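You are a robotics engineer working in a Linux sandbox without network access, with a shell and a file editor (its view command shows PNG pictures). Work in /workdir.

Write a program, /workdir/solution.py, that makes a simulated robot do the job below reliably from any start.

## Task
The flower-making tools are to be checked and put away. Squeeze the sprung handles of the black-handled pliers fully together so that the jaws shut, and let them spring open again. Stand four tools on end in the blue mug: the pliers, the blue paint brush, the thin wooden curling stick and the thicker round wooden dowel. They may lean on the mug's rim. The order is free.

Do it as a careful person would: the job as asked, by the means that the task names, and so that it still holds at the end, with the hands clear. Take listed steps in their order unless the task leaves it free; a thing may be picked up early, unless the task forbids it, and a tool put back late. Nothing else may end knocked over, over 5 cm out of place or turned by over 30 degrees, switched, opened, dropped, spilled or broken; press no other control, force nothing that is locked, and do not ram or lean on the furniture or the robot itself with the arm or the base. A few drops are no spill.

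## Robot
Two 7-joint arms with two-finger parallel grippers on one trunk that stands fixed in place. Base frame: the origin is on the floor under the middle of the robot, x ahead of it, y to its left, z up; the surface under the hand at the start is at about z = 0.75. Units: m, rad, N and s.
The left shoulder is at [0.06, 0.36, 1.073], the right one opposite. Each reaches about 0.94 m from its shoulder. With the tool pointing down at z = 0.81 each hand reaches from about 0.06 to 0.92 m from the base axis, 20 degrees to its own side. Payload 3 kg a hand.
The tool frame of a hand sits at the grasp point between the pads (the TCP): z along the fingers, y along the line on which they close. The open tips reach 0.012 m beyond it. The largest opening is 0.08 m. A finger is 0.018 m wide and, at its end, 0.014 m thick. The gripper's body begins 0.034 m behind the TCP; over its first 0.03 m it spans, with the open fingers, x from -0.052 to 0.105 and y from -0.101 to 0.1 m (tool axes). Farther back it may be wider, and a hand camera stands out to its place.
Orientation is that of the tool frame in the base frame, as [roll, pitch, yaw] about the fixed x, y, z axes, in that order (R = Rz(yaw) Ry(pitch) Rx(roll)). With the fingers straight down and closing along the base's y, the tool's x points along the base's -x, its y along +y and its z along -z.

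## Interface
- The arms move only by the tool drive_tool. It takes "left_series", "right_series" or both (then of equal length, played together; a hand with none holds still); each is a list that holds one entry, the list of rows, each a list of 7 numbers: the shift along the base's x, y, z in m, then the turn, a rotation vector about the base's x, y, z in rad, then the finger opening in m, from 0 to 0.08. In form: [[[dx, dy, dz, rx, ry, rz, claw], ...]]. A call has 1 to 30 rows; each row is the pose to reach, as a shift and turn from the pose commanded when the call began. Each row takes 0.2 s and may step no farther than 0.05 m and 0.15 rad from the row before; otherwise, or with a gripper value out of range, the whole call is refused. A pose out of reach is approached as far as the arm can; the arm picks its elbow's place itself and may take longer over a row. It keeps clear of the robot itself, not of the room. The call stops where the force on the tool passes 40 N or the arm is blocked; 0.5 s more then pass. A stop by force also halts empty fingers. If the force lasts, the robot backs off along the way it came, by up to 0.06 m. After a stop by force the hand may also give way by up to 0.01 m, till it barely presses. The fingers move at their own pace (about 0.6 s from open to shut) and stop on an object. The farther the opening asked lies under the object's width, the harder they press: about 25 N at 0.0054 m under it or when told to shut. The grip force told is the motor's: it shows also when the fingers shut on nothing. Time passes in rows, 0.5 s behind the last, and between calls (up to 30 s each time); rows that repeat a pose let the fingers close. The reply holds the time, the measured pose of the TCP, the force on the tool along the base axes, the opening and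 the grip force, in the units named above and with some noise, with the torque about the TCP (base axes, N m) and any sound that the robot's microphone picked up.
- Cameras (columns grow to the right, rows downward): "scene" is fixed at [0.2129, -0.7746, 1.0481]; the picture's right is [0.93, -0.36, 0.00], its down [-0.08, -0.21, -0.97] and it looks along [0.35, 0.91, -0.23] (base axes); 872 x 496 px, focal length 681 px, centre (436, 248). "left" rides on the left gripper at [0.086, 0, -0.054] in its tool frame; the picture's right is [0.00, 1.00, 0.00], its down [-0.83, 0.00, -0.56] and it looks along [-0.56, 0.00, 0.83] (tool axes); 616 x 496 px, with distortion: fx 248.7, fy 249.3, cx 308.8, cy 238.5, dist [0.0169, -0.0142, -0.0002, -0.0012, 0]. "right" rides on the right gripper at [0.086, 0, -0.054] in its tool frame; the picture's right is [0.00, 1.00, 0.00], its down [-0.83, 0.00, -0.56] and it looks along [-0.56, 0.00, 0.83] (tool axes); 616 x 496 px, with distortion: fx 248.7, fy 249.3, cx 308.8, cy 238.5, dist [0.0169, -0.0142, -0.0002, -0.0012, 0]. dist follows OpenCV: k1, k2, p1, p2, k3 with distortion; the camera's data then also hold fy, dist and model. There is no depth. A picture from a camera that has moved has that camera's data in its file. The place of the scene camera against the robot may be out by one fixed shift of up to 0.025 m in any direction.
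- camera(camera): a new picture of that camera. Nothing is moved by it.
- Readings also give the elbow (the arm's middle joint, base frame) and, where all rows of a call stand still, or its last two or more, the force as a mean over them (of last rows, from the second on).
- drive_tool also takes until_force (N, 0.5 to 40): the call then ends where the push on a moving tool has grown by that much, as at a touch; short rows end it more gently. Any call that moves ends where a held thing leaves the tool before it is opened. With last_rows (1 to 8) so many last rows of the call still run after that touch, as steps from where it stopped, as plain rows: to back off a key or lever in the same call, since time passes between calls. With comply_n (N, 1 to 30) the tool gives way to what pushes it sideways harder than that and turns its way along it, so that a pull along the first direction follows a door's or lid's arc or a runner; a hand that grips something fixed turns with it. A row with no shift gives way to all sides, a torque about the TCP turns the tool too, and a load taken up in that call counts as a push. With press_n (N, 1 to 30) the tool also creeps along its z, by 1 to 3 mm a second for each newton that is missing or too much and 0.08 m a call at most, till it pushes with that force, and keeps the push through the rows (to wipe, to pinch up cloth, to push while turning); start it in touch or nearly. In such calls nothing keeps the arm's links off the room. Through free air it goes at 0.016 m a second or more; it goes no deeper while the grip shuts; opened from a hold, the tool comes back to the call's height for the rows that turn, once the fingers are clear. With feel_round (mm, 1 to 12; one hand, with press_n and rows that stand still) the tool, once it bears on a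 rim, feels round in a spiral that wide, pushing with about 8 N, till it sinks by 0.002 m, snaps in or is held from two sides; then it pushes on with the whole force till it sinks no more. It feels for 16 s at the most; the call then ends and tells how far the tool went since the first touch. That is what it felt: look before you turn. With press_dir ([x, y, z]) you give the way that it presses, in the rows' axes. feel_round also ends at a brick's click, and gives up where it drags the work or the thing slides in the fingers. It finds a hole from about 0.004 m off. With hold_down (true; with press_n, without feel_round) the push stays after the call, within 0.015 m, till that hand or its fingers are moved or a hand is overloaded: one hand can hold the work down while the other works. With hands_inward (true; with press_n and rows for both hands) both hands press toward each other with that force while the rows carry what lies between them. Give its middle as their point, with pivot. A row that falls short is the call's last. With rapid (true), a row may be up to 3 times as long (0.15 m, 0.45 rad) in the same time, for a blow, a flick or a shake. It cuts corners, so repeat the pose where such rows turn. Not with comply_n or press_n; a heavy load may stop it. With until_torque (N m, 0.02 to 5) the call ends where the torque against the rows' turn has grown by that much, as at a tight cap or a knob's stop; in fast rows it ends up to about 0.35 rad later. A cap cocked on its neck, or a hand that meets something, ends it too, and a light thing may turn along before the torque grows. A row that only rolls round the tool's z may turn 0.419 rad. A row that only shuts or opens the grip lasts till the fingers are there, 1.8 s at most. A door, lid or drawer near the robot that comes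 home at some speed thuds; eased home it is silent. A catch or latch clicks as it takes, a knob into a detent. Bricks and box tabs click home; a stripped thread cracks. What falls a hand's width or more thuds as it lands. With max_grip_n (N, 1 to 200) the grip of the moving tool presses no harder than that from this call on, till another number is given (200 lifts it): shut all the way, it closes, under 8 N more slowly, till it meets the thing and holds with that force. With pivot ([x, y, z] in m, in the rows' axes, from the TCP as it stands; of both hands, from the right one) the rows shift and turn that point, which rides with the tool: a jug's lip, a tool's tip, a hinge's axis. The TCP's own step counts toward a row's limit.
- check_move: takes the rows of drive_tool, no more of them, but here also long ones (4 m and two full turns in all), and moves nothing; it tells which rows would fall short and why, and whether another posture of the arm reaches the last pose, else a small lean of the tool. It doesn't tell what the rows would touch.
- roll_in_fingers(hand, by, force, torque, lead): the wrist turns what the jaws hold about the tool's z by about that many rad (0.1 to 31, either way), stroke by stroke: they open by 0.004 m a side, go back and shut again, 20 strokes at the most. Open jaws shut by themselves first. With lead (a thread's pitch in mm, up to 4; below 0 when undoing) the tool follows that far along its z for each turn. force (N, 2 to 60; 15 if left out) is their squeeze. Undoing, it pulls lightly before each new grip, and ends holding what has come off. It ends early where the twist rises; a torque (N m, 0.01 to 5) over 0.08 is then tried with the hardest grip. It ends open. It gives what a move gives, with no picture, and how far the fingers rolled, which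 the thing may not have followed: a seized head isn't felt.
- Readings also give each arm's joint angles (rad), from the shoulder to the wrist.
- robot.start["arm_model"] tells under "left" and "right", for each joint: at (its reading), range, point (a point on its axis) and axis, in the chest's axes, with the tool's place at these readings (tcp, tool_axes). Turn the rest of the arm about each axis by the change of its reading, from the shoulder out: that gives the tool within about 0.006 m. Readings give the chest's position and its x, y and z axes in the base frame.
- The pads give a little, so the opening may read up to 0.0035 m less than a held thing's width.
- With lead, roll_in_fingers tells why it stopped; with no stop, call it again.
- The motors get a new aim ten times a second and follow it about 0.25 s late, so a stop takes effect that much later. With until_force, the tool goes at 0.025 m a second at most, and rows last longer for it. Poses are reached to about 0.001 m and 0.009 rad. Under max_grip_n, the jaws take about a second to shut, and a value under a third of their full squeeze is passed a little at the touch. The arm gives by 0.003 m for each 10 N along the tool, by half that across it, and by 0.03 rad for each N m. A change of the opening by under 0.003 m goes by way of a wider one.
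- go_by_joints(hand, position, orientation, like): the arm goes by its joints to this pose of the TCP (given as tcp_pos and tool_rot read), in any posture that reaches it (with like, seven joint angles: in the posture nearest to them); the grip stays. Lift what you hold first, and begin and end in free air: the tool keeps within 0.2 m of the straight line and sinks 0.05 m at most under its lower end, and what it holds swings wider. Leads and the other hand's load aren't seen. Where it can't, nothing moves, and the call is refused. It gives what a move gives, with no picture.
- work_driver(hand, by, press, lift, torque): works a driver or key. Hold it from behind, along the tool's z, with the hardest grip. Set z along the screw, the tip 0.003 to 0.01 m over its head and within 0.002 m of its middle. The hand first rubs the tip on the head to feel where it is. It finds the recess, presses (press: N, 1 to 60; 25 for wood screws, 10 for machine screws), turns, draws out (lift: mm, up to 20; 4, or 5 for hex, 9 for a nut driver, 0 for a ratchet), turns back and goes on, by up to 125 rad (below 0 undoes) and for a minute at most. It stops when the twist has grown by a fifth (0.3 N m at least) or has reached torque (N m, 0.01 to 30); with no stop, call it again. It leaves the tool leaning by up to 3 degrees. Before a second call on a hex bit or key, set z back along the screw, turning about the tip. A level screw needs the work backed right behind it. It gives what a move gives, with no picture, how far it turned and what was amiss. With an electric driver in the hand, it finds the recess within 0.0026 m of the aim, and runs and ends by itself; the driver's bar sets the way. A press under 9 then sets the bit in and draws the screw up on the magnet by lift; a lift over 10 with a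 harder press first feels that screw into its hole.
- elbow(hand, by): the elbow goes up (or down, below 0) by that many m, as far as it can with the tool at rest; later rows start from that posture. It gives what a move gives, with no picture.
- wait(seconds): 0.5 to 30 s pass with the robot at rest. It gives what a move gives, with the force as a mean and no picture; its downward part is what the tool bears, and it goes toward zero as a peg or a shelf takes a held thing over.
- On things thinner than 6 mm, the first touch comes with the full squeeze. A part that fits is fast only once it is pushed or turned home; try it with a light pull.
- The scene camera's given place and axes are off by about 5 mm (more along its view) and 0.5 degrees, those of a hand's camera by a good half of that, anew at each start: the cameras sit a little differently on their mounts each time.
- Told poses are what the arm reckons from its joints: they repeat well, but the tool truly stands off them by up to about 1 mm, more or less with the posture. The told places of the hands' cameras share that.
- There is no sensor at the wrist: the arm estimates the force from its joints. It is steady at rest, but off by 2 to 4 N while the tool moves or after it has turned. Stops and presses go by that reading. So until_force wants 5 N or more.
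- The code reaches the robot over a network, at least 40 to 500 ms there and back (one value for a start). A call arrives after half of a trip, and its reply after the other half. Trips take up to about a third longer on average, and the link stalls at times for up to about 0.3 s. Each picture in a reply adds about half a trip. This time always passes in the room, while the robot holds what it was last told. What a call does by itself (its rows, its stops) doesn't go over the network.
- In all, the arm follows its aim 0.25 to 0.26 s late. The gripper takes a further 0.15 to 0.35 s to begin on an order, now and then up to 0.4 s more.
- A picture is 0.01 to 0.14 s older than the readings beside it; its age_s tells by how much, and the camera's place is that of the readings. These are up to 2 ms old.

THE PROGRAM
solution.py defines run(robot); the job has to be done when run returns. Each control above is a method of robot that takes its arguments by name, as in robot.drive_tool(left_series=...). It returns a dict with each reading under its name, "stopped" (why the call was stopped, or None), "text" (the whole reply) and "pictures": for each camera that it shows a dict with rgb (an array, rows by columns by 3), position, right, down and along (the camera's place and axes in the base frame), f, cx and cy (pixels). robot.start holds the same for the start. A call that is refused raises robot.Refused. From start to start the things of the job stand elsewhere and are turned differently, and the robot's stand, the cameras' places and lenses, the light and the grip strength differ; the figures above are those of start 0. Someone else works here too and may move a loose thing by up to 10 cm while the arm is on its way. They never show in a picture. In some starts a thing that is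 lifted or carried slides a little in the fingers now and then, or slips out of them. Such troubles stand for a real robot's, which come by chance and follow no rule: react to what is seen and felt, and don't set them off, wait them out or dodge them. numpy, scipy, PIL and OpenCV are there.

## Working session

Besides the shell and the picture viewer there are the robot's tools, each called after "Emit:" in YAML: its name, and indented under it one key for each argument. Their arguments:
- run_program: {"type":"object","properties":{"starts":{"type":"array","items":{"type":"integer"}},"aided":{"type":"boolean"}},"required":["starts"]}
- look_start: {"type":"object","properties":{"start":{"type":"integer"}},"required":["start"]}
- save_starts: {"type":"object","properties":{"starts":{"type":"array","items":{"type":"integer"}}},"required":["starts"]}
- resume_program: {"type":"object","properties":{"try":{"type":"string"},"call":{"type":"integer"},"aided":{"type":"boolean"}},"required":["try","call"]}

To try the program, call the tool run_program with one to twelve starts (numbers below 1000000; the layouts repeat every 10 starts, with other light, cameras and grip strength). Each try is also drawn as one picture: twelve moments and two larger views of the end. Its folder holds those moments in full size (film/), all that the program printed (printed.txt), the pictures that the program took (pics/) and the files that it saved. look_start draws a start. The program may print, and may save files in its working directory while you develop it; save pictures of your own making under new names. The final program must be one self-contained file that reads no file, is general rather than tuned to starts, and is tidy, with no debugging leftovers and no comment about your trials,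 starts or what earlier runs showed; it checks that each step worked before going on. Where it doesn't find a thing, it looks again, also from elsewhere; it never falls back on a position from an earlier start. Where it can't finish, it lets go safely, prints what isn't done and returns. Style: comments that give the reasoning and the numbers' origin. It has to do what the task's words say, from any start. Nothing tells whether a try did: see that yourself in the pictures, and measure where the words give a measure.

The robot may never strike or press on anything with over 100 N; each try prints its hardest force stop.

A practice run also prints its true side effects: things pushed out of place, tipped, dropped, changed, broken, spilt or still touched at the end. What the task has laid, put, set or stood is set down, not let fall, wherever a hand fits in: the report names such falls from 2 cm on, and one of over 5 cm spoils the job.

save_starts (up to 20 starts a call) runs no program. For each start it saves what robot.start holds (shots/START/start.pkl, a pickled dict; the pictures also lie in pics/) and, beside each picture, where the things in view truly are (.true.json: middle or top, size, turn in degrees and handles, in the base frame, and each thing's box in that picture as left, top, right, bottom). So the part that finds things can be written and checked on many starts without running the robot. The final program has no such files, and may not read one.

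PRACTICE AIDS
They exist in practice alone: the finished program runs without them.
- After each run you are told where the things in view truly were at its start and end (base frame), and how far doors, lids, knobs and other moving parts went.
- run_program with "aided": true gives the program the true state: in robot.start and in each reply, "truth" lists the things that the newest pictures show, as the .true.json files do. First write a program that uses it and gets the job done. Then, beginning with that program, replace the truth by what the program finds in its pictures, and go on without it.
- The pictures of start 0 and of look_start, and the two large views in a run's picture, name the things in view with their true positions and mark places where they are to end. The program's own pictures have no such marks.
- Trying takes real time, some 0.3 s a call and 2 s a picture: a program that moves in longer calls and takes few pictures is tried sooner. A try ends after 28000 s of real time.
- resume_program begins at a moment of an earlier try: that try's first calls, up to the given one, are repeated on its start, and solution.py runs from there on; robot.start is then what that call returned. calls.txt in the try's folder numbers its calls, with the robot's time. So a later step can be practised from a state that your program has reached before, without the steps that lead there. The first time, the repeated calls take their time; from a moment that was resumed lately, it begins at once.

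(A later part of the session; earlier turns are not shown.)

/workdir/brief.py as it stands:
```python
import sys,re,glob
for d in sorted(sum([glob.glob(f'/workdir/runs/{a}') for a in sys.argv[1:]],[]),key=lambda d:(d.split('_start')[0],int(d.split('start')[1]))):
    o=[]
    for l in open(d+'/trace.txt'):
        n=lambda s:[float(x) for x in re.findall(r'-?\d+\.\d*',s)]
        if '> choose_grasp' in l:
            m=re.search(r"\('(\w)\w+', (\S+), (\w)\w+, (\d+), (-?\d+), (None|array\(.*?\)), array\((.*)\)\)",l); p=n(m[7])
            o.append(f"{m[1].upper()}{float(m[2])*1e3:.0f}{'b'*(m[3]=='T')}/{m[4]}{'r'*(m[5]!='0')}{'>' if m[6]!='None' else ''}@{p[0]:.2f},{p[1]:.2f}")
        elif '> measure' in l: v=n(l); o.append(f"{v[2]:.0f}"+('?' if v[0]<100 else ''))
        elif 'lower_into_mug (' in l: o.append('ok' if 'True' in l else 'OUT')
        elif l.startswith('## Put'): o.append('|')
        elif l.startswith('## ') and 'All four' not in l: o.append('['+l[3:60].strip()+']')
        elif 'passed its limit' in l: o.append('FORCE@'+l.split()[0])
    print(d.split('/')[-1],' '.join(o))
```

Emit:
run_program:
  starts: [18,20,21,22,23,24,25,26,27,29]

```text
start 18: the program ran to its end; ended at 742 s after 505 calls; force stops 0; side effects: pliers was dropped, not set down; picture: runs/012_start18/film.png
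truly, at the start (base frame, m): pliers handle middle [0.566, -0.186, 0.754], turned to -0.0 degrees (shut 0.0, open 14.0); black-handled pliers middle [0.539, -0.185, 0.755], turned 113.0 degrees; spare mug top [0.696, -0.036, 0.757], turned 27.0 degrees; blue paint brush middle [0.639, 0.131, 0.754], turned -95.0 degrees; wooden curling stick middle [0.539, 0.242, 0.754], turned 131.0 degrees; long wooden dowel middle [0.706, -0.303, 0.755], turned -163.0 degrees; glue nozzle cap middle [0.875, -0.317, 0.862], turned -105.0 degrees; grey backing card middle [0.79, 0.3, 0.75], turned 174.0 degrees; masking tape middle [0.8, 0.13, 0.762], turned 180.0 degrees; number 3 glue bottle middle [0.875, -0.317, 0.796], turned -105.0 degrees; blue mug middle [0.712, -0.028, 0.797], turned 27.0 degrees; black wax crayon middle [0.799, -0.126, 0.757], turned 13.0 degrees; pale pink crepe paper scrap middle [0.845, -0.205, 0.751], its own corners [[0.873, -0.198, 0.75], [0.838, -0.181, 0.75], [0.812, -0.214, 0.75], [0.857, -0.229, 0.75]], 100% lying open; lilac crepe paper swatch middle [0.854, -0.25, 0.75], its own corners [[0.887, -0.231, 0.75], [0.826, -0.231, 0.75], [0.823, -0.264, 0.75], [0.879, -0.273, 0.75]], 100% lying open; blue bottle vase middle [0.78, -0.55, 0.823], turned 180.0 degrees; purple pastel pan middle [0.88, -0.138, 0.756], turned 180.0 degrees
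truly, at the end (base frame, m): pliers handle middle [0.83, -0.01, 0.755], turned to -0.0 degrees (shut 0.0, open 14.0); black-handled pliers middle [0.843, -0.033, 0.755], turned 8.0 degrees; spare mug top [0.696, -0.036, 0.757], turned 27.0 degrees; blue paint brush middle [0.696, -0.049, 0.817], turned -66.0 degrees; wooden curling stick middle [0.712, -0.051, 0.828], turned 100.0 degrees; long wooden dowel middle [0.701, -0.013, 0.834], turned 85.0 degrees; crimper crank middle [0.609, -0.815, 0.893], turned to 0.0 degrees (shut 0.0, open 360.0); blue bottle vase middle [0.78, -0.55, 0.823], turned 180.0 degrees
truly, parts that move: pliers handle turns from 0 (shut) to 14 (open) degrees: -0 at the start, -0 to 14 on the way, -0 at the end; crimper crank turns from 0 (shut) to 360 (open) degrees: 0 at the start, 0 to 0 on the way, 0 at the end; crimper rear roller turns from 0 (shut) to 360 (open) degrees: 0 at the start, 0 to 0 on the way, 0 at the end; die press lever turns from 0 (shut) to 52 (open) degrees: -0 at the start, -0 to -0 on the way, -0 at the end
Putting away the pliers.
Trouble: it slipped out of the fingers.
Putting away the pliers.
Trouble: no hand can take it where it lies.
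Putting away the pliers.
Trouble: no hand can take it where it lies.
Putting away the paint brush.
Putting away the wooden stick or dowel.
Putting away the wooden stick or dowel.
Putting away the pliers.
Trouble: no hand can take it where it lies.
Putting away the pliers.
Trouble: no hand can take it where it lies.
Putting away the pliers.
Trouble: no hand can take it where it lies.
Not done: standing the pliers in the mug

start 20: the program ran to its end; ended at 318 s after 203 calls; force stops 0; side effects: none; picture: runs/012_start20/film.png
truly, at the start (base frame, m): pliers handle middle [0.611, 0.247, 0.754], turned to -0.0 degrees (shut 0.0, open 14.0); black-handled pliers middle [0.59, 0.263, 0.755], turned 76.0 degrees; spare mug top [0.634, -0.104, 0.757], turned -100.0 degrees; blue paint brush middle [0.458, 0.16, 0.754], turned -109.0 degrees; wooden curling stick middle [0.477, 0.458, 0.754], turned 111.0 degrees; long wooden dowel middle [0.587, -0.306, 0.755], turned -1.0 degrees; blue mug middle [0.631, -0.122, 0.797], turned -100.0 degrees; grey backing card middle [0.74, 0.35, 0.75], turned 174.0 degrees; masking tape middle [0.75, 0.18, 0.762], turned -180.0 degrees; black wax crayon middle [0.749, -0.075, 0.757], turned 13.0 degrees
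truly, at the end (base frame, m): pliers handle middle [0.651, -0.116, 0.829], turned to -0.0 degrees (shut 0.0, open 14.0); black-handled pliers middle [0.628, -0.116, 0.817], turned 79.0 degrees; spare mug top [0.634, -0.104, 0.757], turned -100.0 degrees; blue paint brush middle [0.654, -0.105, 0.823], turned -31.0 degrees; wooden curling stick middle [0.652, -0.098, 0.827], turned 174.0 degrees; long wooden dowel middle [0.635, -0.083, 0.831], turned -121.0 degrees; crimper crank middle [0.559, -0.765, 0.893], turned to 0.0 degrees (shut 0.0, open 360.0); blue bottle vase middle [0.73, -0.5, 0.823], turned -180.0 degrees; kraft card strip middle [0.69, -0.73, 0.75], turned -174.0 degrees; cream colour test card middle [0.75, 0.62, 0.75], turned -176.0 degrees
truly, parts that move: pliers handle turns from 0 (shut) to 14 (open) degrees: -0 at the start, -0 to 14 on the way, -0 at the end; crimper crank turns from 0 (shut) to 360 (open) degrees: 0 at the start, 0 to 0 on the way, 0 at the end; crimper rear roller turns from 0 (shut) to 360 (open) degrees: 0 at the start, 0 to 0 on the way, 0 at the end
Putting away the pliers.
Putting away the paint brush.
Putting away the wooden stick or dowel.
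Putting away the wooden stick or dowel.
All four tools stand in the mug.

start 21: the program ran to its end; ended at 639 s after 432 calls; force stops 0; side effects: none; picture: runs/012_start21/film.png
truly, at the start (base frame, m): pliers handle middle [0.639, -0.131, 0.754], turned to -0.0 degrees (shut 0.0, open 14.0); black-handled pliers middle [0.619, -0.114, 0.755], turned 73.0 degrees; blue paint brush middle [0.581, 0.213, 0.754], turned -17.0 degrees; wooden curling stick middle [0.441, 0.347, 0.754], turned 69.0 degrees; long wooden dowel middle [0.598, -0.527, 0.755], turned 27.0 degrees; masking tape middle [0.75, 0.18, 0.762], turned -180.0 degrees; plywood table sign middle [0.863, 0.068, 0.835], turned 83.0 degrees; pale pink crepe paper scrap middle [0.815, 0.088, 0.753], its own corners [[0.838, 0.096, 0.75], [0.807, 0.121, 0.753], [0.793, 0.079, 0.762], [0.822, 0.056, 0.75]], 100% lying open; black crepe paper piece middle [0.845, 0.157, 0.751], its own corners [[0.872, 0.168, 0.755], [0.832, 0.179, 0.751], [0.819, 0.148, 0.755], [0.856, 0.132, 0.751]], 100% lying open; glue nozzle cap middle [0.93, 0.222, 0.862], turned 172.0 degrees; grey backing card middle [0.74, 0.35, 0.75], turned 174.0 degrees; pale pink crepe paper scrap middle [0.781, 0.004, 0.752], its own corners [[0.801, 0.028, 0.752], [0.779, 0.048, 0.754], [0.755, -0.026, 0.75], [0.793, -0.032, 0.751]], 100% lying open; number 1 glue bottle middle [0.93, 0.222, 0.796], turned 172.0 degrees; round stoneware mug middle [0.939, 0.291, 0.78], turned 5.0 degrees; black wax crayon middle [0.749, -0.075, 0.757], turned 13.0 degrees; blue mug middle [0.457, -0.137, 0.797], turned -36.0 degrees
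truly, at the end (base frame, m): pliers handle middle [0.431, -0.119, 0.823], turned to 0.2 degrees (shut 0.0, open 14.0); black-handled pliers middle [0.453, -0.131, 0.813], turned -107.0 degrees; spare mug top [0.442, -0.127, 0.757], turned -35.0 degrees; blue paint brush middle [0.439, -0.152, 0.825], turned -143.0 degrees; wooden curling stick middle [0.444, -0.133, 0.833], turned -83.0 degrees; long wooden dowel middle [0.465, -0.144, 0.842], turned -98.0 degrees; crimper crank middle [0.559, -0.765, 0.893], turned to 0.0 degrees (shut 0.0, open 360.0); blue bottle vase middle [0.73, -0.5, 0.823], turned -180.0 degrees; kraft card strip middle [0.69, -0.73, 0.75], turned -174.0 degrees; cream colour test card middle [0.75, 0.62, 0.75], turned -176.0 degrees
truly, parts that move: pliers handle turns from 0 (shut) to 14 (open) degrees: -0 at the start, -0 to 14 on the way, 0.2 at the end; crimper crank turns from 0 (shut) to 360 (open) degrees: 0 at the start, 0 to 0 on the way, 0 at the end; crimper rear roller turns from 0 (shut) to 360 (open) degrees: 0 at the start, 0 to 0 on the way, 0 at the end; die press lever turns from 0 (shut) to 52 (open) degrees: -0 at the start, -0 to -0 on the way, -0 at the end
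Putting away the pliers.
Putting away the paint brush.
Putting away the wooden stick or dowel.
Trouble: it doesn't show in the mug.
Putting away the wooden stick or dowel.
Trouble: it did not get down to the mug's floor.
Putting away the wooden stick or dowel.
All four tools stand in the mug.

start 22: the program ran to its end; ended at 429 s after 262 calls; force stops 0; side effects: none; picture: runs/012_start22/film.png
truly, at the start (base frame, m): pliers handle middle [0.517, 0.126, 0.754], turned to -0.0 degrees (shut 0.0, open 14.0); black-handled pliers middle [0.491, 0.129, 0.755], turned 106.0 degrees; spare mug top [0.688, -0.205, 0.757], turned -90.0 degrees; blue paint brush middle [0.521, 0.349, 0.754], turned -174.0 degrees; wooden curling stick middle [0.608, 0.14, 0.754], turned -51.0 degrees; long wooden dowel middle [0.52, -0.435, 0.755], turned 149.0 degrees; blue mug middle [0.688, -0.223, 0.797], turned -90.0 degrees; glue nozzle cap middle [0.825, -0.267, 0.862], turned -105.0 degrees; number 3 glue bottle middle [0.825, -0.267, 0.796], turned -105.0 degrees; black wax crayon middle [0.749, -0.076, 0.757], turned 13.0 degrees; masking tape middle [0.75, 0.18, 0.762], turned 180.0 degrees; pale pink crepe paper scrap middle [0.795, -0.155, 0.751], its own corners [[0.823, -0.148, 0.75], [0.788, -0.131, 0.75], [0.762, -0.164, 0.75], [0.807, -0.179, 0.75]], 100% lying open; lilac crepe paper swatch middle [0.804, -0.2, 0.75], its own corners [[0.837, -0.181, 0.75], [0.776, -0.181, 0.75], [0.773, -0.214, 0.75], [0.829, -0.223, 0.75]], 100% lying open; grey backing card middle [0.74, 0.35, 0.75], turned 174.0 degrees; blue bottle vase middle [0.73, -0.5, 0.823], turned 180.0 degrees; purple pastel pan middle [0.83, -0.088, 0.756], turned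 180.0 degrees
truly, at the end (base frame, m): pliers handle middle [0.698, -0.194, 0.824], turned to -0.0 degrees (shut 0.0, open 14.0); black-handled pliers middle [0.688, -0.216, 0.814], turned 166.0 degrees; spare mug top [0.688, -0.205, 0.757], turned -90.0 degrees; blue paint brush middle [0.684, -0.232, 0.825], turned -31.0 degrees; wooden curling stick middle [0.681, -0.208, 0.838], turned -108.0 degrees; long wooden dowel middle [0.681, -0.185, 0.842], turned -77.0 degrees; crimper crank middle [0.559, -0.765, 0.893], turned to 0.0 degrees (shut 0.0, open 360.0); crimper rear roller middle [0.573, -0.795, 0.885], turned to 0.0 degrees (shut 0.0, open 360.0); blue bottle vase middle [0.73, -0.5, 0.823], turned 180.0 degrees; kraft card strip middle [0.69, -0.73, 0.75], turned -174.0 degrees; cream colour test card middle [0.75, 0.62, 0.75], turned -176.0 degrees
truly, parts that move: pliers handle turns from 0 (shut) to 14 (open) degrees: -0 at the start, -0 to 14 on the way, -0 at the end; crimper crank turns from 0 (shut) to 360 (open) degrees: 0 at the start, 0 to 0 on the way, 0 at the end; crimper rear roller turns from 0 (shut) to 360 (open) degrees: 0 at the start, 0 to 0 on the way, 0 at the end; die press lever turns from 0 (shut) to 52 (open) degrees: -0 at the start, -0 to -0 on the way, -0 at the end
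Putting away the pliers.
Putting away the paint brush.
Putting away the wooden stick or dowel.
Putting away the wooden stick or dowel.
Trouble: it doesn't show in the mug.
All four tools stand in the mug.

start 23: the program ran to its end; ended at 461 s after 307 calls; force stops 0; side effects: none; picture: runs/012_start23/film.png
truly, at the start (base frame, m): pliers handle middle [0.412, -0.09, 0.754], turned to -0.0 degrees (shut 0.0, open 14.0); black-handled pliers middle [0.388, -0.079, 0.755], turned 88.0 degrees; spare mug top [0.63, -0.344, 0.757], turned -47.0 degrees; blue paint brush middle [0.419, 0.132, 0.754], turned 51.0 degrees; wooden curling stick middle [0.467, 0.305, 0.754], turned -7.0 degrees; long wooden dowel middle [0.494, -0.417, 0.755], turned 43.0 degrees; masking tape middle [0.7, 0.13, 0.762], turned 180.0 degrees; blue mug middle [0.642, -0.357, 0.797], turned -47.0 degrees; glue nozzle cap middle [0.88, 0.172, 0.862], turned 172.0 degrees; plywood table sign middle [0.813, 0.018, 0.835], turned 83.0 degrees; grey backing card middle [0.69, 0.3, 0.75], turned 174.0 degrees; black crepe paper piece middle [0.795, 0.106, 0.751], its own corners [[0.822, 0.118, 0.755], [0.782, 0.129, 0.751], [0.769, 0.098, 0.755], [0.806, 0.082, 0.751]], 100% lying open; pale pink crepe paper scrap middle [0.765, 0.038, 0.753], its own corners [[0.788, 0.046, 0.75], [0.757, 0.071, 0.753], [0.743, 0.029, 0.762], [0.772, 0.006, 0.75]], 100% lying open; number 1 glue bottle middle [0.88, 0.172, 0.796], turned 172.0 degrees; round stoneware mug middle [0.889, 0.24, 0.78], turned 5.0 degrees; glue nozzle cap middle [0.775, -0.317, 0.862], turned -105.0 degrees
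truly, at the end (base frame, m): pliers handle middle [0.642, -0.341, 0.822], turned to -0.0 degrees (shut 0.0, open 14.0); black-handled pliers middle [0.62, -0.355, 0.814], turned 140.0 degrees; spare mug top [0.63, -0.344, 0.757], turned -47.0 degrees; blue paint brush middle [0.629, -0.317, 0.825], turned 24.0 degrees; wooden curling stick middle [0.611, -0.326, 0.832], turned -96.0 degrees; long wooden dowel middle [0.644, -0.343, 0.837], turned -119.0 degrees; crimper crank middle [0.509, -0.815, 0.893], turned to 0.0 degrees (shut 0.0, open 360.0); crimper rear roller middle [0.523, -0.845, 0.885], turned to 0.0 degrees (shut 0.0, open 360.0); blue bottle vase middle [0.68, -0.55, 0.823], turned 180.0 degrees; rubber stamp middle [0.68, 0.73, 0.787], turned 180.0 degrees; cream colour test card middle [0.7, 0.57, 0.75], turned -176.0 degrees; kraft card strip middle [0.64, -0.78, 0.75], turned -174.0 degrees; blue mug middle [0.642, -0.357, 0.797], turned -47.0 degrees; white card flower centre middle [0.74, 0.66, 0.75], turned 180.0 degrees
truly, parts that move: pliers handle turns from 0 (shut) to 14 (open) degrees: -0 at the start, -0 to 14 on the way, -0 at the end; crimper crank turns from 0 (shut) to 360 (open) degrees: 0 at the start, 0 to 0 on the way, 0 at the end; crimper rear roller turns from 0 (shut) to 360 (open) degrees: 0 at the start, 0 to 0 on the way, 0 at the end; die press lever turns from 0 (shut) to 52 (open) degrees: -0 at the start, -0 to -0 on the way, -0 at the end
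Putting away the pliers.
Putting away the paint brush.
Putting away the wooden stick or dowel.
Putting away the wooden stick or dowel.
Putting away the wooden stick or dowel.
Trouble: no hand can take it where it lies.
Not done: standing the wooden stick or dowel in the mug

start 24: the program ran to its end; ended at 289 s after 183 calls; force stops 0; side effects: none; picture: runs/012_start24/film.png
truly, at the start (base frame, m): pliers handle middle [0.549, 0.025, 0.754], turned to -0.0 degrees (shut 0.0, open 14.0); black-handled pliers middle [0.564, 0.003, 0.755], turned -122.0 degrees; spare mug top [0.566, -0.128, 0.757], turned 4.0 degrees; blue paint brush middle [0.625, 0.276, 0.754], turned -128.0 degrees; wooden curling stick middle [0.626, 0.493, 0.754], turned 8.0 degrees; long wooden dowel middle [0.595, -0.36, 0.755], turned -144.0 degrees; blue mug middle [0.584, -0.127, 0.797], turned 4.0 degrees; black wax crayon middle [0.749, -0.076, 0.757], turned 13.0 degrees; glue nozzle cap middle [0.825, -0.267, 0.862], turned -105.0 degrees; pale pink crepe paper scrap middle [0.795, -0.155, 0.751], its own corners [[0.823, -0.148, 0.75], [0.788, -0.131, 0.75], [0.762, -0.164, 0.75], [0.807, -0.179, 0.75]], 100% lying open; number 3 glue bottle middle [0.825, -0.267, 0.796], turned -105.0 degrees; lilac crepe paper swatch middle [0.804, -0.2, 0.75], its own corners [[0.837, -0.181, 0.75], [0.776, -0.181, 0.75], [0.773, -0.214, 0.75], [0.829, -0.223, 0.75]], 100% lying open; purple pastel pan middle [0.83, -0.088, 0.756], turned 180.0 degrees; pale pink crepe paper scrap middle [0.781, 0.004, 0.752], its own corners [[0.801, 0.027, 0.752], [0.779, 0.048, 0.754], [0.755, -0.026, 0.75], [0.793, -0.033, 0.751]], 100% lying open; masking tape middle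 [0.75, 0.18, 0.762], turned 180.0 degrees; grey backing card middle [0.74, 0.35, 0.75], turned 174.0 degrees
truly, at the end (base frame, m): pliers handle middle [0.577, -0.146, 0.829], turned to -0.0 degrees (shut 0.0, open 14.0); black-handled pliers middle [0.554, -0.138, 0.817], turned 64.0 degrees; spare mug top [0.566, -0.128, 0.757], turned 4.0 degrees; blue paint brush middle [0.567, -0.134, 0.821], turned -101.0 degrees; wooden curling stick middle [0.577, -0.139, 0.833], turned -101.0 degrees; long wooden dowel middle [0.553, -0.11, 0.832], turned -88.0 degrees; crimper crank middle [0.559, -0.765, 0.893], turned to 0.0 degrees (shut 0.0, open 360.0); blue bottle vase middle [0.73, -0.5, 0.823], turned 180.0 degrees; kraft card strip middle [0.69, -0.73, 0.75], turned -174.0 degrees; cream colour test card middle [0.75, 0.62, 0.75], turned -176.0 degrees
truly, parts that move: pliers handle turns from 0 (shut) to 14 (open) degrees: -0 at the start, -0 to 14 on the way, -0 at the end; crimper crank turns from 0 (shut) to 360 (open) degrees: 0 at the start, 0 to 0 on the way, 0 at the end; crimper rear roller turns from 0 (shut) to 360 (open) degrees: 0 at the start, 0 to 0 on the way, 0 at the end
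Putting away the pliers.
Putting away the paint brush.
Putting away the wooden stick or dowel.
Putting away the wooden stick or dowel.
All four tools stand in the mug.

start 25: the program ran to its end; ended at 336 s after 195 calls; force stops 0; side effects: none; picture: runs/012_start25/film.png
truly, at the start (base frame, m): pliers handle middle [0.531, 0.041, 0.754], turned to -0.0 degrees (shut 0.0, open 14.0); black-handled pliers middle [0.558, 0.042, 0.755], turned -65.0 degrees; spare mug top [0.454, -0.218, 0.757], turned 104.0 degrees; blue paint brush middle [0.609, 0.203, 0.754], turned -64.0 degrees; wooden curling stick middle [0.584, 0.507, 0.754], turned 115.0 degrees; long wooden dowel middle [0.77, -0.354, 0.755], turned 161.0 degrees; blue mug middle [0.45, -0.201, 0.797], turned 104.0 degrees; masking tape middle [0.75, 0.23, 0.762], turned -180.0 degrees; grey backing card middle [0.74, 0.4, 0.75], turned 174.0 degrees; pale pink crepe paper scrap middle [0.815, 0.138, 0.753], its own corners [[0.838, 0.146, 0.75], [0.807, 0.171, 0.753], [0.793, 0.129, 0.762], [0.822, 0.106, 0.75]], 100% lying open; plywood table sign middle [0.863, 0.118, 0.835], turned 83.0 degrees; black crepe paper piece middle [0.845, 0.207, 0.751], its own corners [[0.872, 0.218, 0.755], [0.832, 0.229, 0.751], [0.819, 0.198, 0.755], [0.856, 0.182, 0.751]], 100% lying open; glue nozzle cap middle [0.93, 0.272, 0.862], turned 172.0 degrees; pale pink crepe paper scrap middle [0.781, 0.054, 0.752], its own corners [[0.801, 0.078, 0.752], [0.779, 0.098, 0.754], [0.755, 0.024, 0.75], [0.793, 0.018, 0.751]], 100% lying open; number 1 glue bottle middle [0.93, 0.272, 0.796], turned 172.0 degrees; glue nozzle cap middle [0.825, -0.216, 0.862], turned -105.0 degrees
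truly, at the end (base frame, m): pliers handle middle [0.434, -0.227, 0.828], turned to 0.3 degrees (shut 0.0, open 14.0); black-handled pliers middle [0.451, -0.212, 0.814], turned -64.0 degrees; spare mug top [0.454, -0.218, 0.757], turned 104.0 degrees; blue paint brush middle [0.458, -0.236, 0.82], turned -132.0 degrees; wooden curling stick middle [0.436, -0.221, 0.833], turned 68.0 degrees; long wooden dowel middle [0.46, -0.201, 0.841], turned 138.0 degrees; crimper crank middle [0.559, -0.715, 0.893], turned to 0.0 degrees (shut 0.0, open 360.0); kraft card strip middle [0.69, -0.68, 0.75], turned -174.0 degrees; blue bottle vase middle [0.73, -0.45, 0.823], turned -180.0 degrees
truly, parts that move: pliers handle turns from 0 (shut) to 14 (open) degrees: -0 at the start, -0 to 14 on the way, 0.3 at the end; crimper crank turns from 0 (shut) to 360 (open) degrees: 0 at the start, 0 to 0 on the way, 0 at the end; crimper rear roller turns from 0 (shut) to 360 (open) degrees: 0 at the start, 0 to 0 on the way, 0 at the end
Putting away the pliers.
Putting away the paint brush.
Putting away the wooden stick or dowel.
Putting away the wooden stick or dowel.
All four tools stand in the mug.

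start 26: the program ran to its end; ended at 311 s after 203 calls; force stops 0; side effects: none; picture: runs/012_start26/film.png
truly, at the start (base frame, m): pliers handle middle [0.597, 0.229, 0.754], turned to -0.0 degrees (shut 0.0, open 14.0); black-handled pliers middle [0.602, 0.203, 0.755], turned -145.0 degrees; spare mug top [0.617, 0.076, 0.757], turned -94.0 degrees; blue paint brush middle [0.487, -0.019, 0.754], turned 42.0 degrees; wooden curling stick middle [0.415, 0.269, 0.754], turned -95.0 degrees; long wooden dowel middle [0.641, -0.359, 0.755], turned 105.0 degrees; glue nozzle cap middle [0.825, -0.217, 0.862], turned -105.0 degrees; number 3 glue bottle middle [0.825, -0.217, 0.796], turned -105.0 degrees; black wax crayon middle [0.749, -0.026, 0.757], turned 13.0 degrees; lilac crepe paper swatch middle [0.804, -0.15, 0.75], its own corners [[0.837, -0.131, 0.75], [0.776, -0.131, 0.75], [0.773, -0.164, 0.75], [0.829, -0.173, 0.75]], 100% lying open; pale pink crepe paper scrap middle [0.795, -0.105, 0.751], its own corners [[0.823, -0.098, 0.75], [0.788, -0.081, 0.75], [0.762, -0.114, 0.75], [0.807, -0.129, 0.75]], 100% lying open; blue mug middle [0.616, 0.058, 0.797], turned -94.0 degrees; purple pastel pan middle [0.83, -0.038, 0.756], turned 180.0 degrees; blue bottle vase middle [0.73, -0.45, 0.823], turned 180.0 degrees; cream pastel stick middle [0.914, -0.175, 0.778], turned 178.0 degrees; warm grey pastel stick middle [0.912, -0.208, 0.778], turned 178.0 degrees
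truly, at the end (base frame, m): pliers handle middle [0.623, 0.096, 0.829], turned to -0.0 degrees (shut 0.0, open 14.0); black-handled pliers middle [0.631, 0.073, 0.817], turned -169.0 degrees; spare mug top [0.617, 0.076, 0.757], turned -94.0 degrees; blue paint brush middle [0.629, 0.06, 0.821], turned -18.0 degrees; wooden curling stick middle [0.616, 0.095, 0.837], turned 33.0 degrees; long wooden dowel middle [0.627, 0.063, 0.834], turned -21.0 degrees; crimper crank middle [0.559, -0.715, 0.893], turned to 0.0 degrees (shut 0.0, open 360.0); kraft card strip middle [0.69, -0.68, 0.75], turned -174.0 degrees; blue bottle vase middle [0.73, -0.45, 0.823], turned 180.0 degrees
truly, parts that move: pliers handle turns from 0 (shut) to 14 (open) degrees: -0 at the start, -0 to 14 on the way, -0 at the end; crimper crank turns from 0 (shut) to 360 (open) degrees: 0 at the start, 0 to 0 on the way, 0 at the end; crimper rear roller turns from 0 (shut) to 360 (open) degrees: 0 at the start, 0 to 0 on the way, 0 at the end
Putting away the pliers.
Putting away the paint brush.
Putting away the wooden stick or dowel.
Putting away the wooden stick or dowel.
All four tools stand in the mug.

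start 27: the program ran to its end; ended at 308 s after 190 calls; force stops 0; side effects: none; picture: runs/012_start27/film.png
truly, at the start (base frame, m): pliers handle middle [0.539, 0.157, 0.754], turned to -0.0 degrees (shut 0.0, open 14.0); black-handled pliers middle [0.532, 0.131, 0.755], turned -171.0 degrees; spare mug top [0.425, -0.212, 0.757], turned -54.0 degrees; blue paint brush middle [0.568, 0.256, 0.754], turned 113.0 degrees; wooden curling stick middle [0.518, 0.407, 0.754], turned 128.0 degrees; long wooden dowel middle [0.487, -0.117, 0.755], turned 176.0 degrees; blue mug middle [0.435, -0.227, 0.797], turned -54.0 degrees; glue nozzle cap middle [0.775, -0.217, 0.862], turned -105.0 degrees; black wax crayon middle [0.699, -0.026, 0.757], turned 13.0 degrees; number 3 glue bottle middle [0.775, -0.217, 0.796], turned -105.0 degrees; pale pink crepe paper scrap middle [0.745, -0.105, 0.751], its own corners [[0.773, -0.098, 0.75], [0.738, -0.081, 0.75], [0.712, -0.114, 0.75], [0.757, -0.129, 0.75]], 100% lying open; lilac crepe paper swatch middle [0.754, -0.15, 0.75], its own corners [[0.787, -0.131, 0.75], [0.726, -0.131, 0.75], [0.723, -0.164, 0.75], [0.779, -0.173, 0.75]], 100% lying open; masking tape middle [0.7, 0.23, 0.762], turned 180.0 degrees; purple pastel pan middle [0.78, -0.038, 0.756], turned 180.0 degrees; grey backing card middle [0.69, 0.4, 0.75], turned 174.0 degrees; pale pink crepe paper scrap middle [0.731, 0.054, 0.752], its own corners [[0.751, 0.077, 0.752], [0.729, 0.098, 0.754], [0.705, 0.024, 0.75], [0.743, 0.017, 0.751]], 100% lying open
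truly, at the end (base frame, m): pliers handle middle [0.432, -0.233, 0.83], turned to -0.0 degrees (shut 0.0, open 14.0); black-handled pliers middle [0.412, -0.22, 0.817], turned 45.0 degrees; spare mug top [0.425, -0.212, 0.757], turned -54.0 degrees; blue paint brush middle [0.443, -0.227, 0.825], turned -74.0 degrees; wooden curling stick middle [0.423, -0.225, 0.83], turned 68.0 degrees; long wooden dowel middle [0.408, -0.19, 0.839], turned -51.0 degrees; crimper crank middle [0.509, -0.715, 0.893], turned to 0.0 degrees (shut 0.0, open 360.0); crimper rear roller middle [0.523, -0.745, 0.885], turned to 0.0 degrees (shut 0.0, open 360.0); kraft card strip middle [0.64, -0.68, 0.75], turned -174.0 degrees; blue bottle vase middle [0.68, -0.45, 0.823], turned 180.0 degrees; cream colour test card middle [0.7, 0.67, 0.75], turned -176.0 degrees
truly, parts that move: pliers handle turns from 0 (shut) to 14 (open) degrees: -0 at the start, -0 to 14 on the way, -0 at the end; crimper crank turns from 0 (shut) to 360 (open) degrees: 0 at the start, 0 to 0 on the way, 0 at the end; crimper rear roller turns from 0 (shut) to 360 (open) degrees: 0 at the start, 0 to 0 on the way, 0 at the end
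Putting away the pliers.
Putting away the paint brush.
Putting away the wooden stick or dowel.
Putting away the wooden stick or dowel.
All four tools stand in the mug.

start 29: the program ran to its end; ended at 328 s after 203 calls; force stops 0; side effects: none; picture: runs/012_start29/film.png
truly, at the start (base frame, m): pliers handle middle [0.52, -0.126, 0.754], turned to -0.0 degrees (shut 0.0, open 14.0); black-handled pliers middle [0.523, -0.152, 0.755], turned -149.0 degrees; spare mug top [0.676, 0.002, 0.757], turned 107.0 degrees; blue paint brush middle [0.477, 0.17, 0.754], turned -115.0 degrees; wooden curling stick middle [0.647, 0.495, 0.754], turned -22.0 degrees; long wooden dowel middle [0.864, -0.4, 0.755], turned 101.0 degrees; grey backing card middle [0.79, 0.35, 0.75], turned 174.0 degrees; glue nozzle cap middle [0.875, -0.267, 0.862], turned -105.0 degrees; masking tape middle [0.8, 0.18, 0.762], turned 180.0 degrees; blue mug middle [0.671, 0.019, 0.797], turned 107.0 degrees; number 3 glue bottle middle [0.875, -0.267, 0.796], turned -105.0 degrees; black wax crayon middle [0.799, -0.076, 0.757], turned 13.0 degrees; pale pink crepe paper scrap middle [0.845, -0.155, 0.751], its own corners [[0.873, -0.148, 0.75], [0.838, -0.131, 0.75], [0.812, -0.164, 0.75], [0.857, -0.179, 0.75]], 100% lying open; lilac crepe paper swatch middle [0.854, -0.2, 0.75], its own corners [[0.887, -0.181, 0.75], [0.826, -0.181, 0.75], [0.823, -0.214, 0.75], [0.879, -0.223, 0.75]], 100% lying open; blue bottle vase middle [0.78, -0.5, 0.823], turned 180.0 degrees; purple pastel pan middle [0.88, -0.088, 0.756], turned 180.0 degrees
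truly, at the end (base frame, m): pliers handle middle [0.692, -0.011, 0.829], turned to -0.0 degrees (shut 0.0, open 14.0); black-handled pliers middle [0.668, -0.01, 0.817], turned 81.0 degrees; spare mug top [0.676, 0.002, 0.757], turned 107.0 degrees; blue paint brush middle [0.679, -0.003, 0.821], turned -85.0 degrees; wooden curling stick middle [0.693, 0.001, 0.838], turned -90.0 degrees; long wooden dowel middle [0.674, -0.005, 0.838], turned -41.0 degrees; crimper crank middle [0.609, -0.765, 0.893], turned to 0.0 degrees (shut 0.0, open 360.0); blue bottle vase middle [0.78, -0.5, 0.823], turned 180.0 degrees
truly, parts that move: pliers handle turns from 0 (shut) to 14 (open) degrees: -0 at the start, -0 to 14 on the way, -0 at the end; crimper crank turns from 0 (shut) to 360 (open) degrees: 0 at the start, 0 to 0 on the way, 0 at the end; crimper rear roller turns from 0 (shut) to 360 (open) degrees: 0 at the start, 0 to 0 on the way, 0 at the end
Putting away the pliers.
Putting away the paint brush.
Putting away the wooden stick or dowel.
Putting away the wooden stick or dowel.
All four tools stand in the mug.
```

```bash
cd /workdir && ls && ls src && wc -l src/* && python3 brief.py '012*'
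```

```text
brief.py
build.sh
calib.pkl
calib.py
ed.py
exp1.py
mont.py
off.py
pics
runs
shots
solution.py
src
start0
summ.py
tr.sh
vis.py
a_head.py
b_view.py
c_tools.py
d_mug.py
e_hold.py
f_arm.py
g_plan.py
h_job.py
z_debug.py
   97 src/a_head.py
  166 src/b_view.py
  100 src/c_tools.py
  180 src/d_mug.py
   79 src/e_hold.py
  181 src/f_arm.py
  140 src/g_plan.py
  288 src/h_job.py
   47 src/z_debug.py
 1278 total
012_start18 | R-44/30@0.55,-0.18 38 [Trouble: it slipped out of the fingers.] | [Trouble: no hand can take it where it lies.] | [Trouble: no hand can take it where it lies.] | L-38/20@0.64,0.13 22 22 22 ok | R-47/20@0.70,-0.30 21 22 22 ok | L-47/30@0.54,0.24 33 33 35 ok | [Trouble: no hand can take it where it lies.] | [Trouble: no hand can take it where it lies.] | [Trouble: no hand can take it where it lies.] [Not done: standing the pliers in the mug]
012_start20 | L-44/30@0.60,0.26 30 32 32 ok | L-38/40@0.46,0.16 41 41 40 ok | L-47/40@0.48,0.46 41 41 39 ok | R-47/20@0.59,-0.30 21 24 23 ok
012_start21 | R18b/40>@0.63,-0.12 R-44/30@0.58,-0.36 30 30 30 ok | L-38/20@0.58,0.21 15 19 19 ok | R0/0>@0.60,-0.53 R-47/40@0.54,-0.40 40 39 OUT 41 40 39 ok [Trouble: it doesn't show in the mug.] | L-47/40@0.44,0.34 41 41 41 OUT 42 43 46 OUT 45 48 44 OUT 44 44 44 OUT [Trouble: it did not get down to the mug's floor.] | L-47/40@0.44,0.34 41 41 42 ok
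012_start22 | L-44/20@0.50,0.13 20 21 20? ok | L-38/20@0.52,0.35 23 21 21 ok | R-47/20@0.52,-0.44 20 19 18 ok | R-47/30@0.61,0.14 31 30 30 ok [Trouble: it doesn't show in the mug.]
012_start23 | L-44/30@0.40,-0.07 30 30 32 ok | R-38/30@0.42,0.13 32 33 33 ok | R-47/40@0.47,0.30 41 43? 42? ok | R-47/40@0.49,-0.42 41 41 41 OUT 41 40? 41? OUT 41 41? 41? ok | [Trouble: no hand can take it where it lies.] [Not done: standing the wooden stick or dowel in the mug]
012_start24 | L-44/30@0.55,0.01 29 32 32 ok | L-38/40@0.63,0.28 40 40 40 ok | R-47/30@0.60,-0.36 34 34 33 ok | L-47/30@0.62,0.49 34 34 32 ok
012_start25 | R-44/30@0.55,0.03 32 31 31 ok | L-38/20@0.60,0.21 22 21 22 ok | L-47/40@0.58,0.51 40 39 39 OUT 45 45 45 ok | R-47/30@0.77,-0.36 28 27 24 ok
012_start26 | L-44/20@0.59,0.21 20 23 20 ok | R0/0>@0.48,-0.02 R-38/40@0.51,-0.16 38 36 38 ok | R-47/40@0.64,-0.36 40 39 39 ok | L-47/40@0.41,0.27 41 41 41 ok
012_start27 | L-44/20@0.53,0.14 23 22 24 ok | L-38/40@0.57,0.25 40 39 40 ok | R-47/40@0.49,-0.11 40 40 40 ok | L-47/40@0.52,0.41 40 41 40 ok
012_start29 | L-44/30@0.51,-0.14 28 28 30 ok | L-38/40@0.48,0.17 38 38 39 ok | R-25/0r>@0.86,-0.40 R-47/40@0.67,-0.40 39 39 39 ok | L-47/30@0.65,0.50 32 32 30 ok
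```

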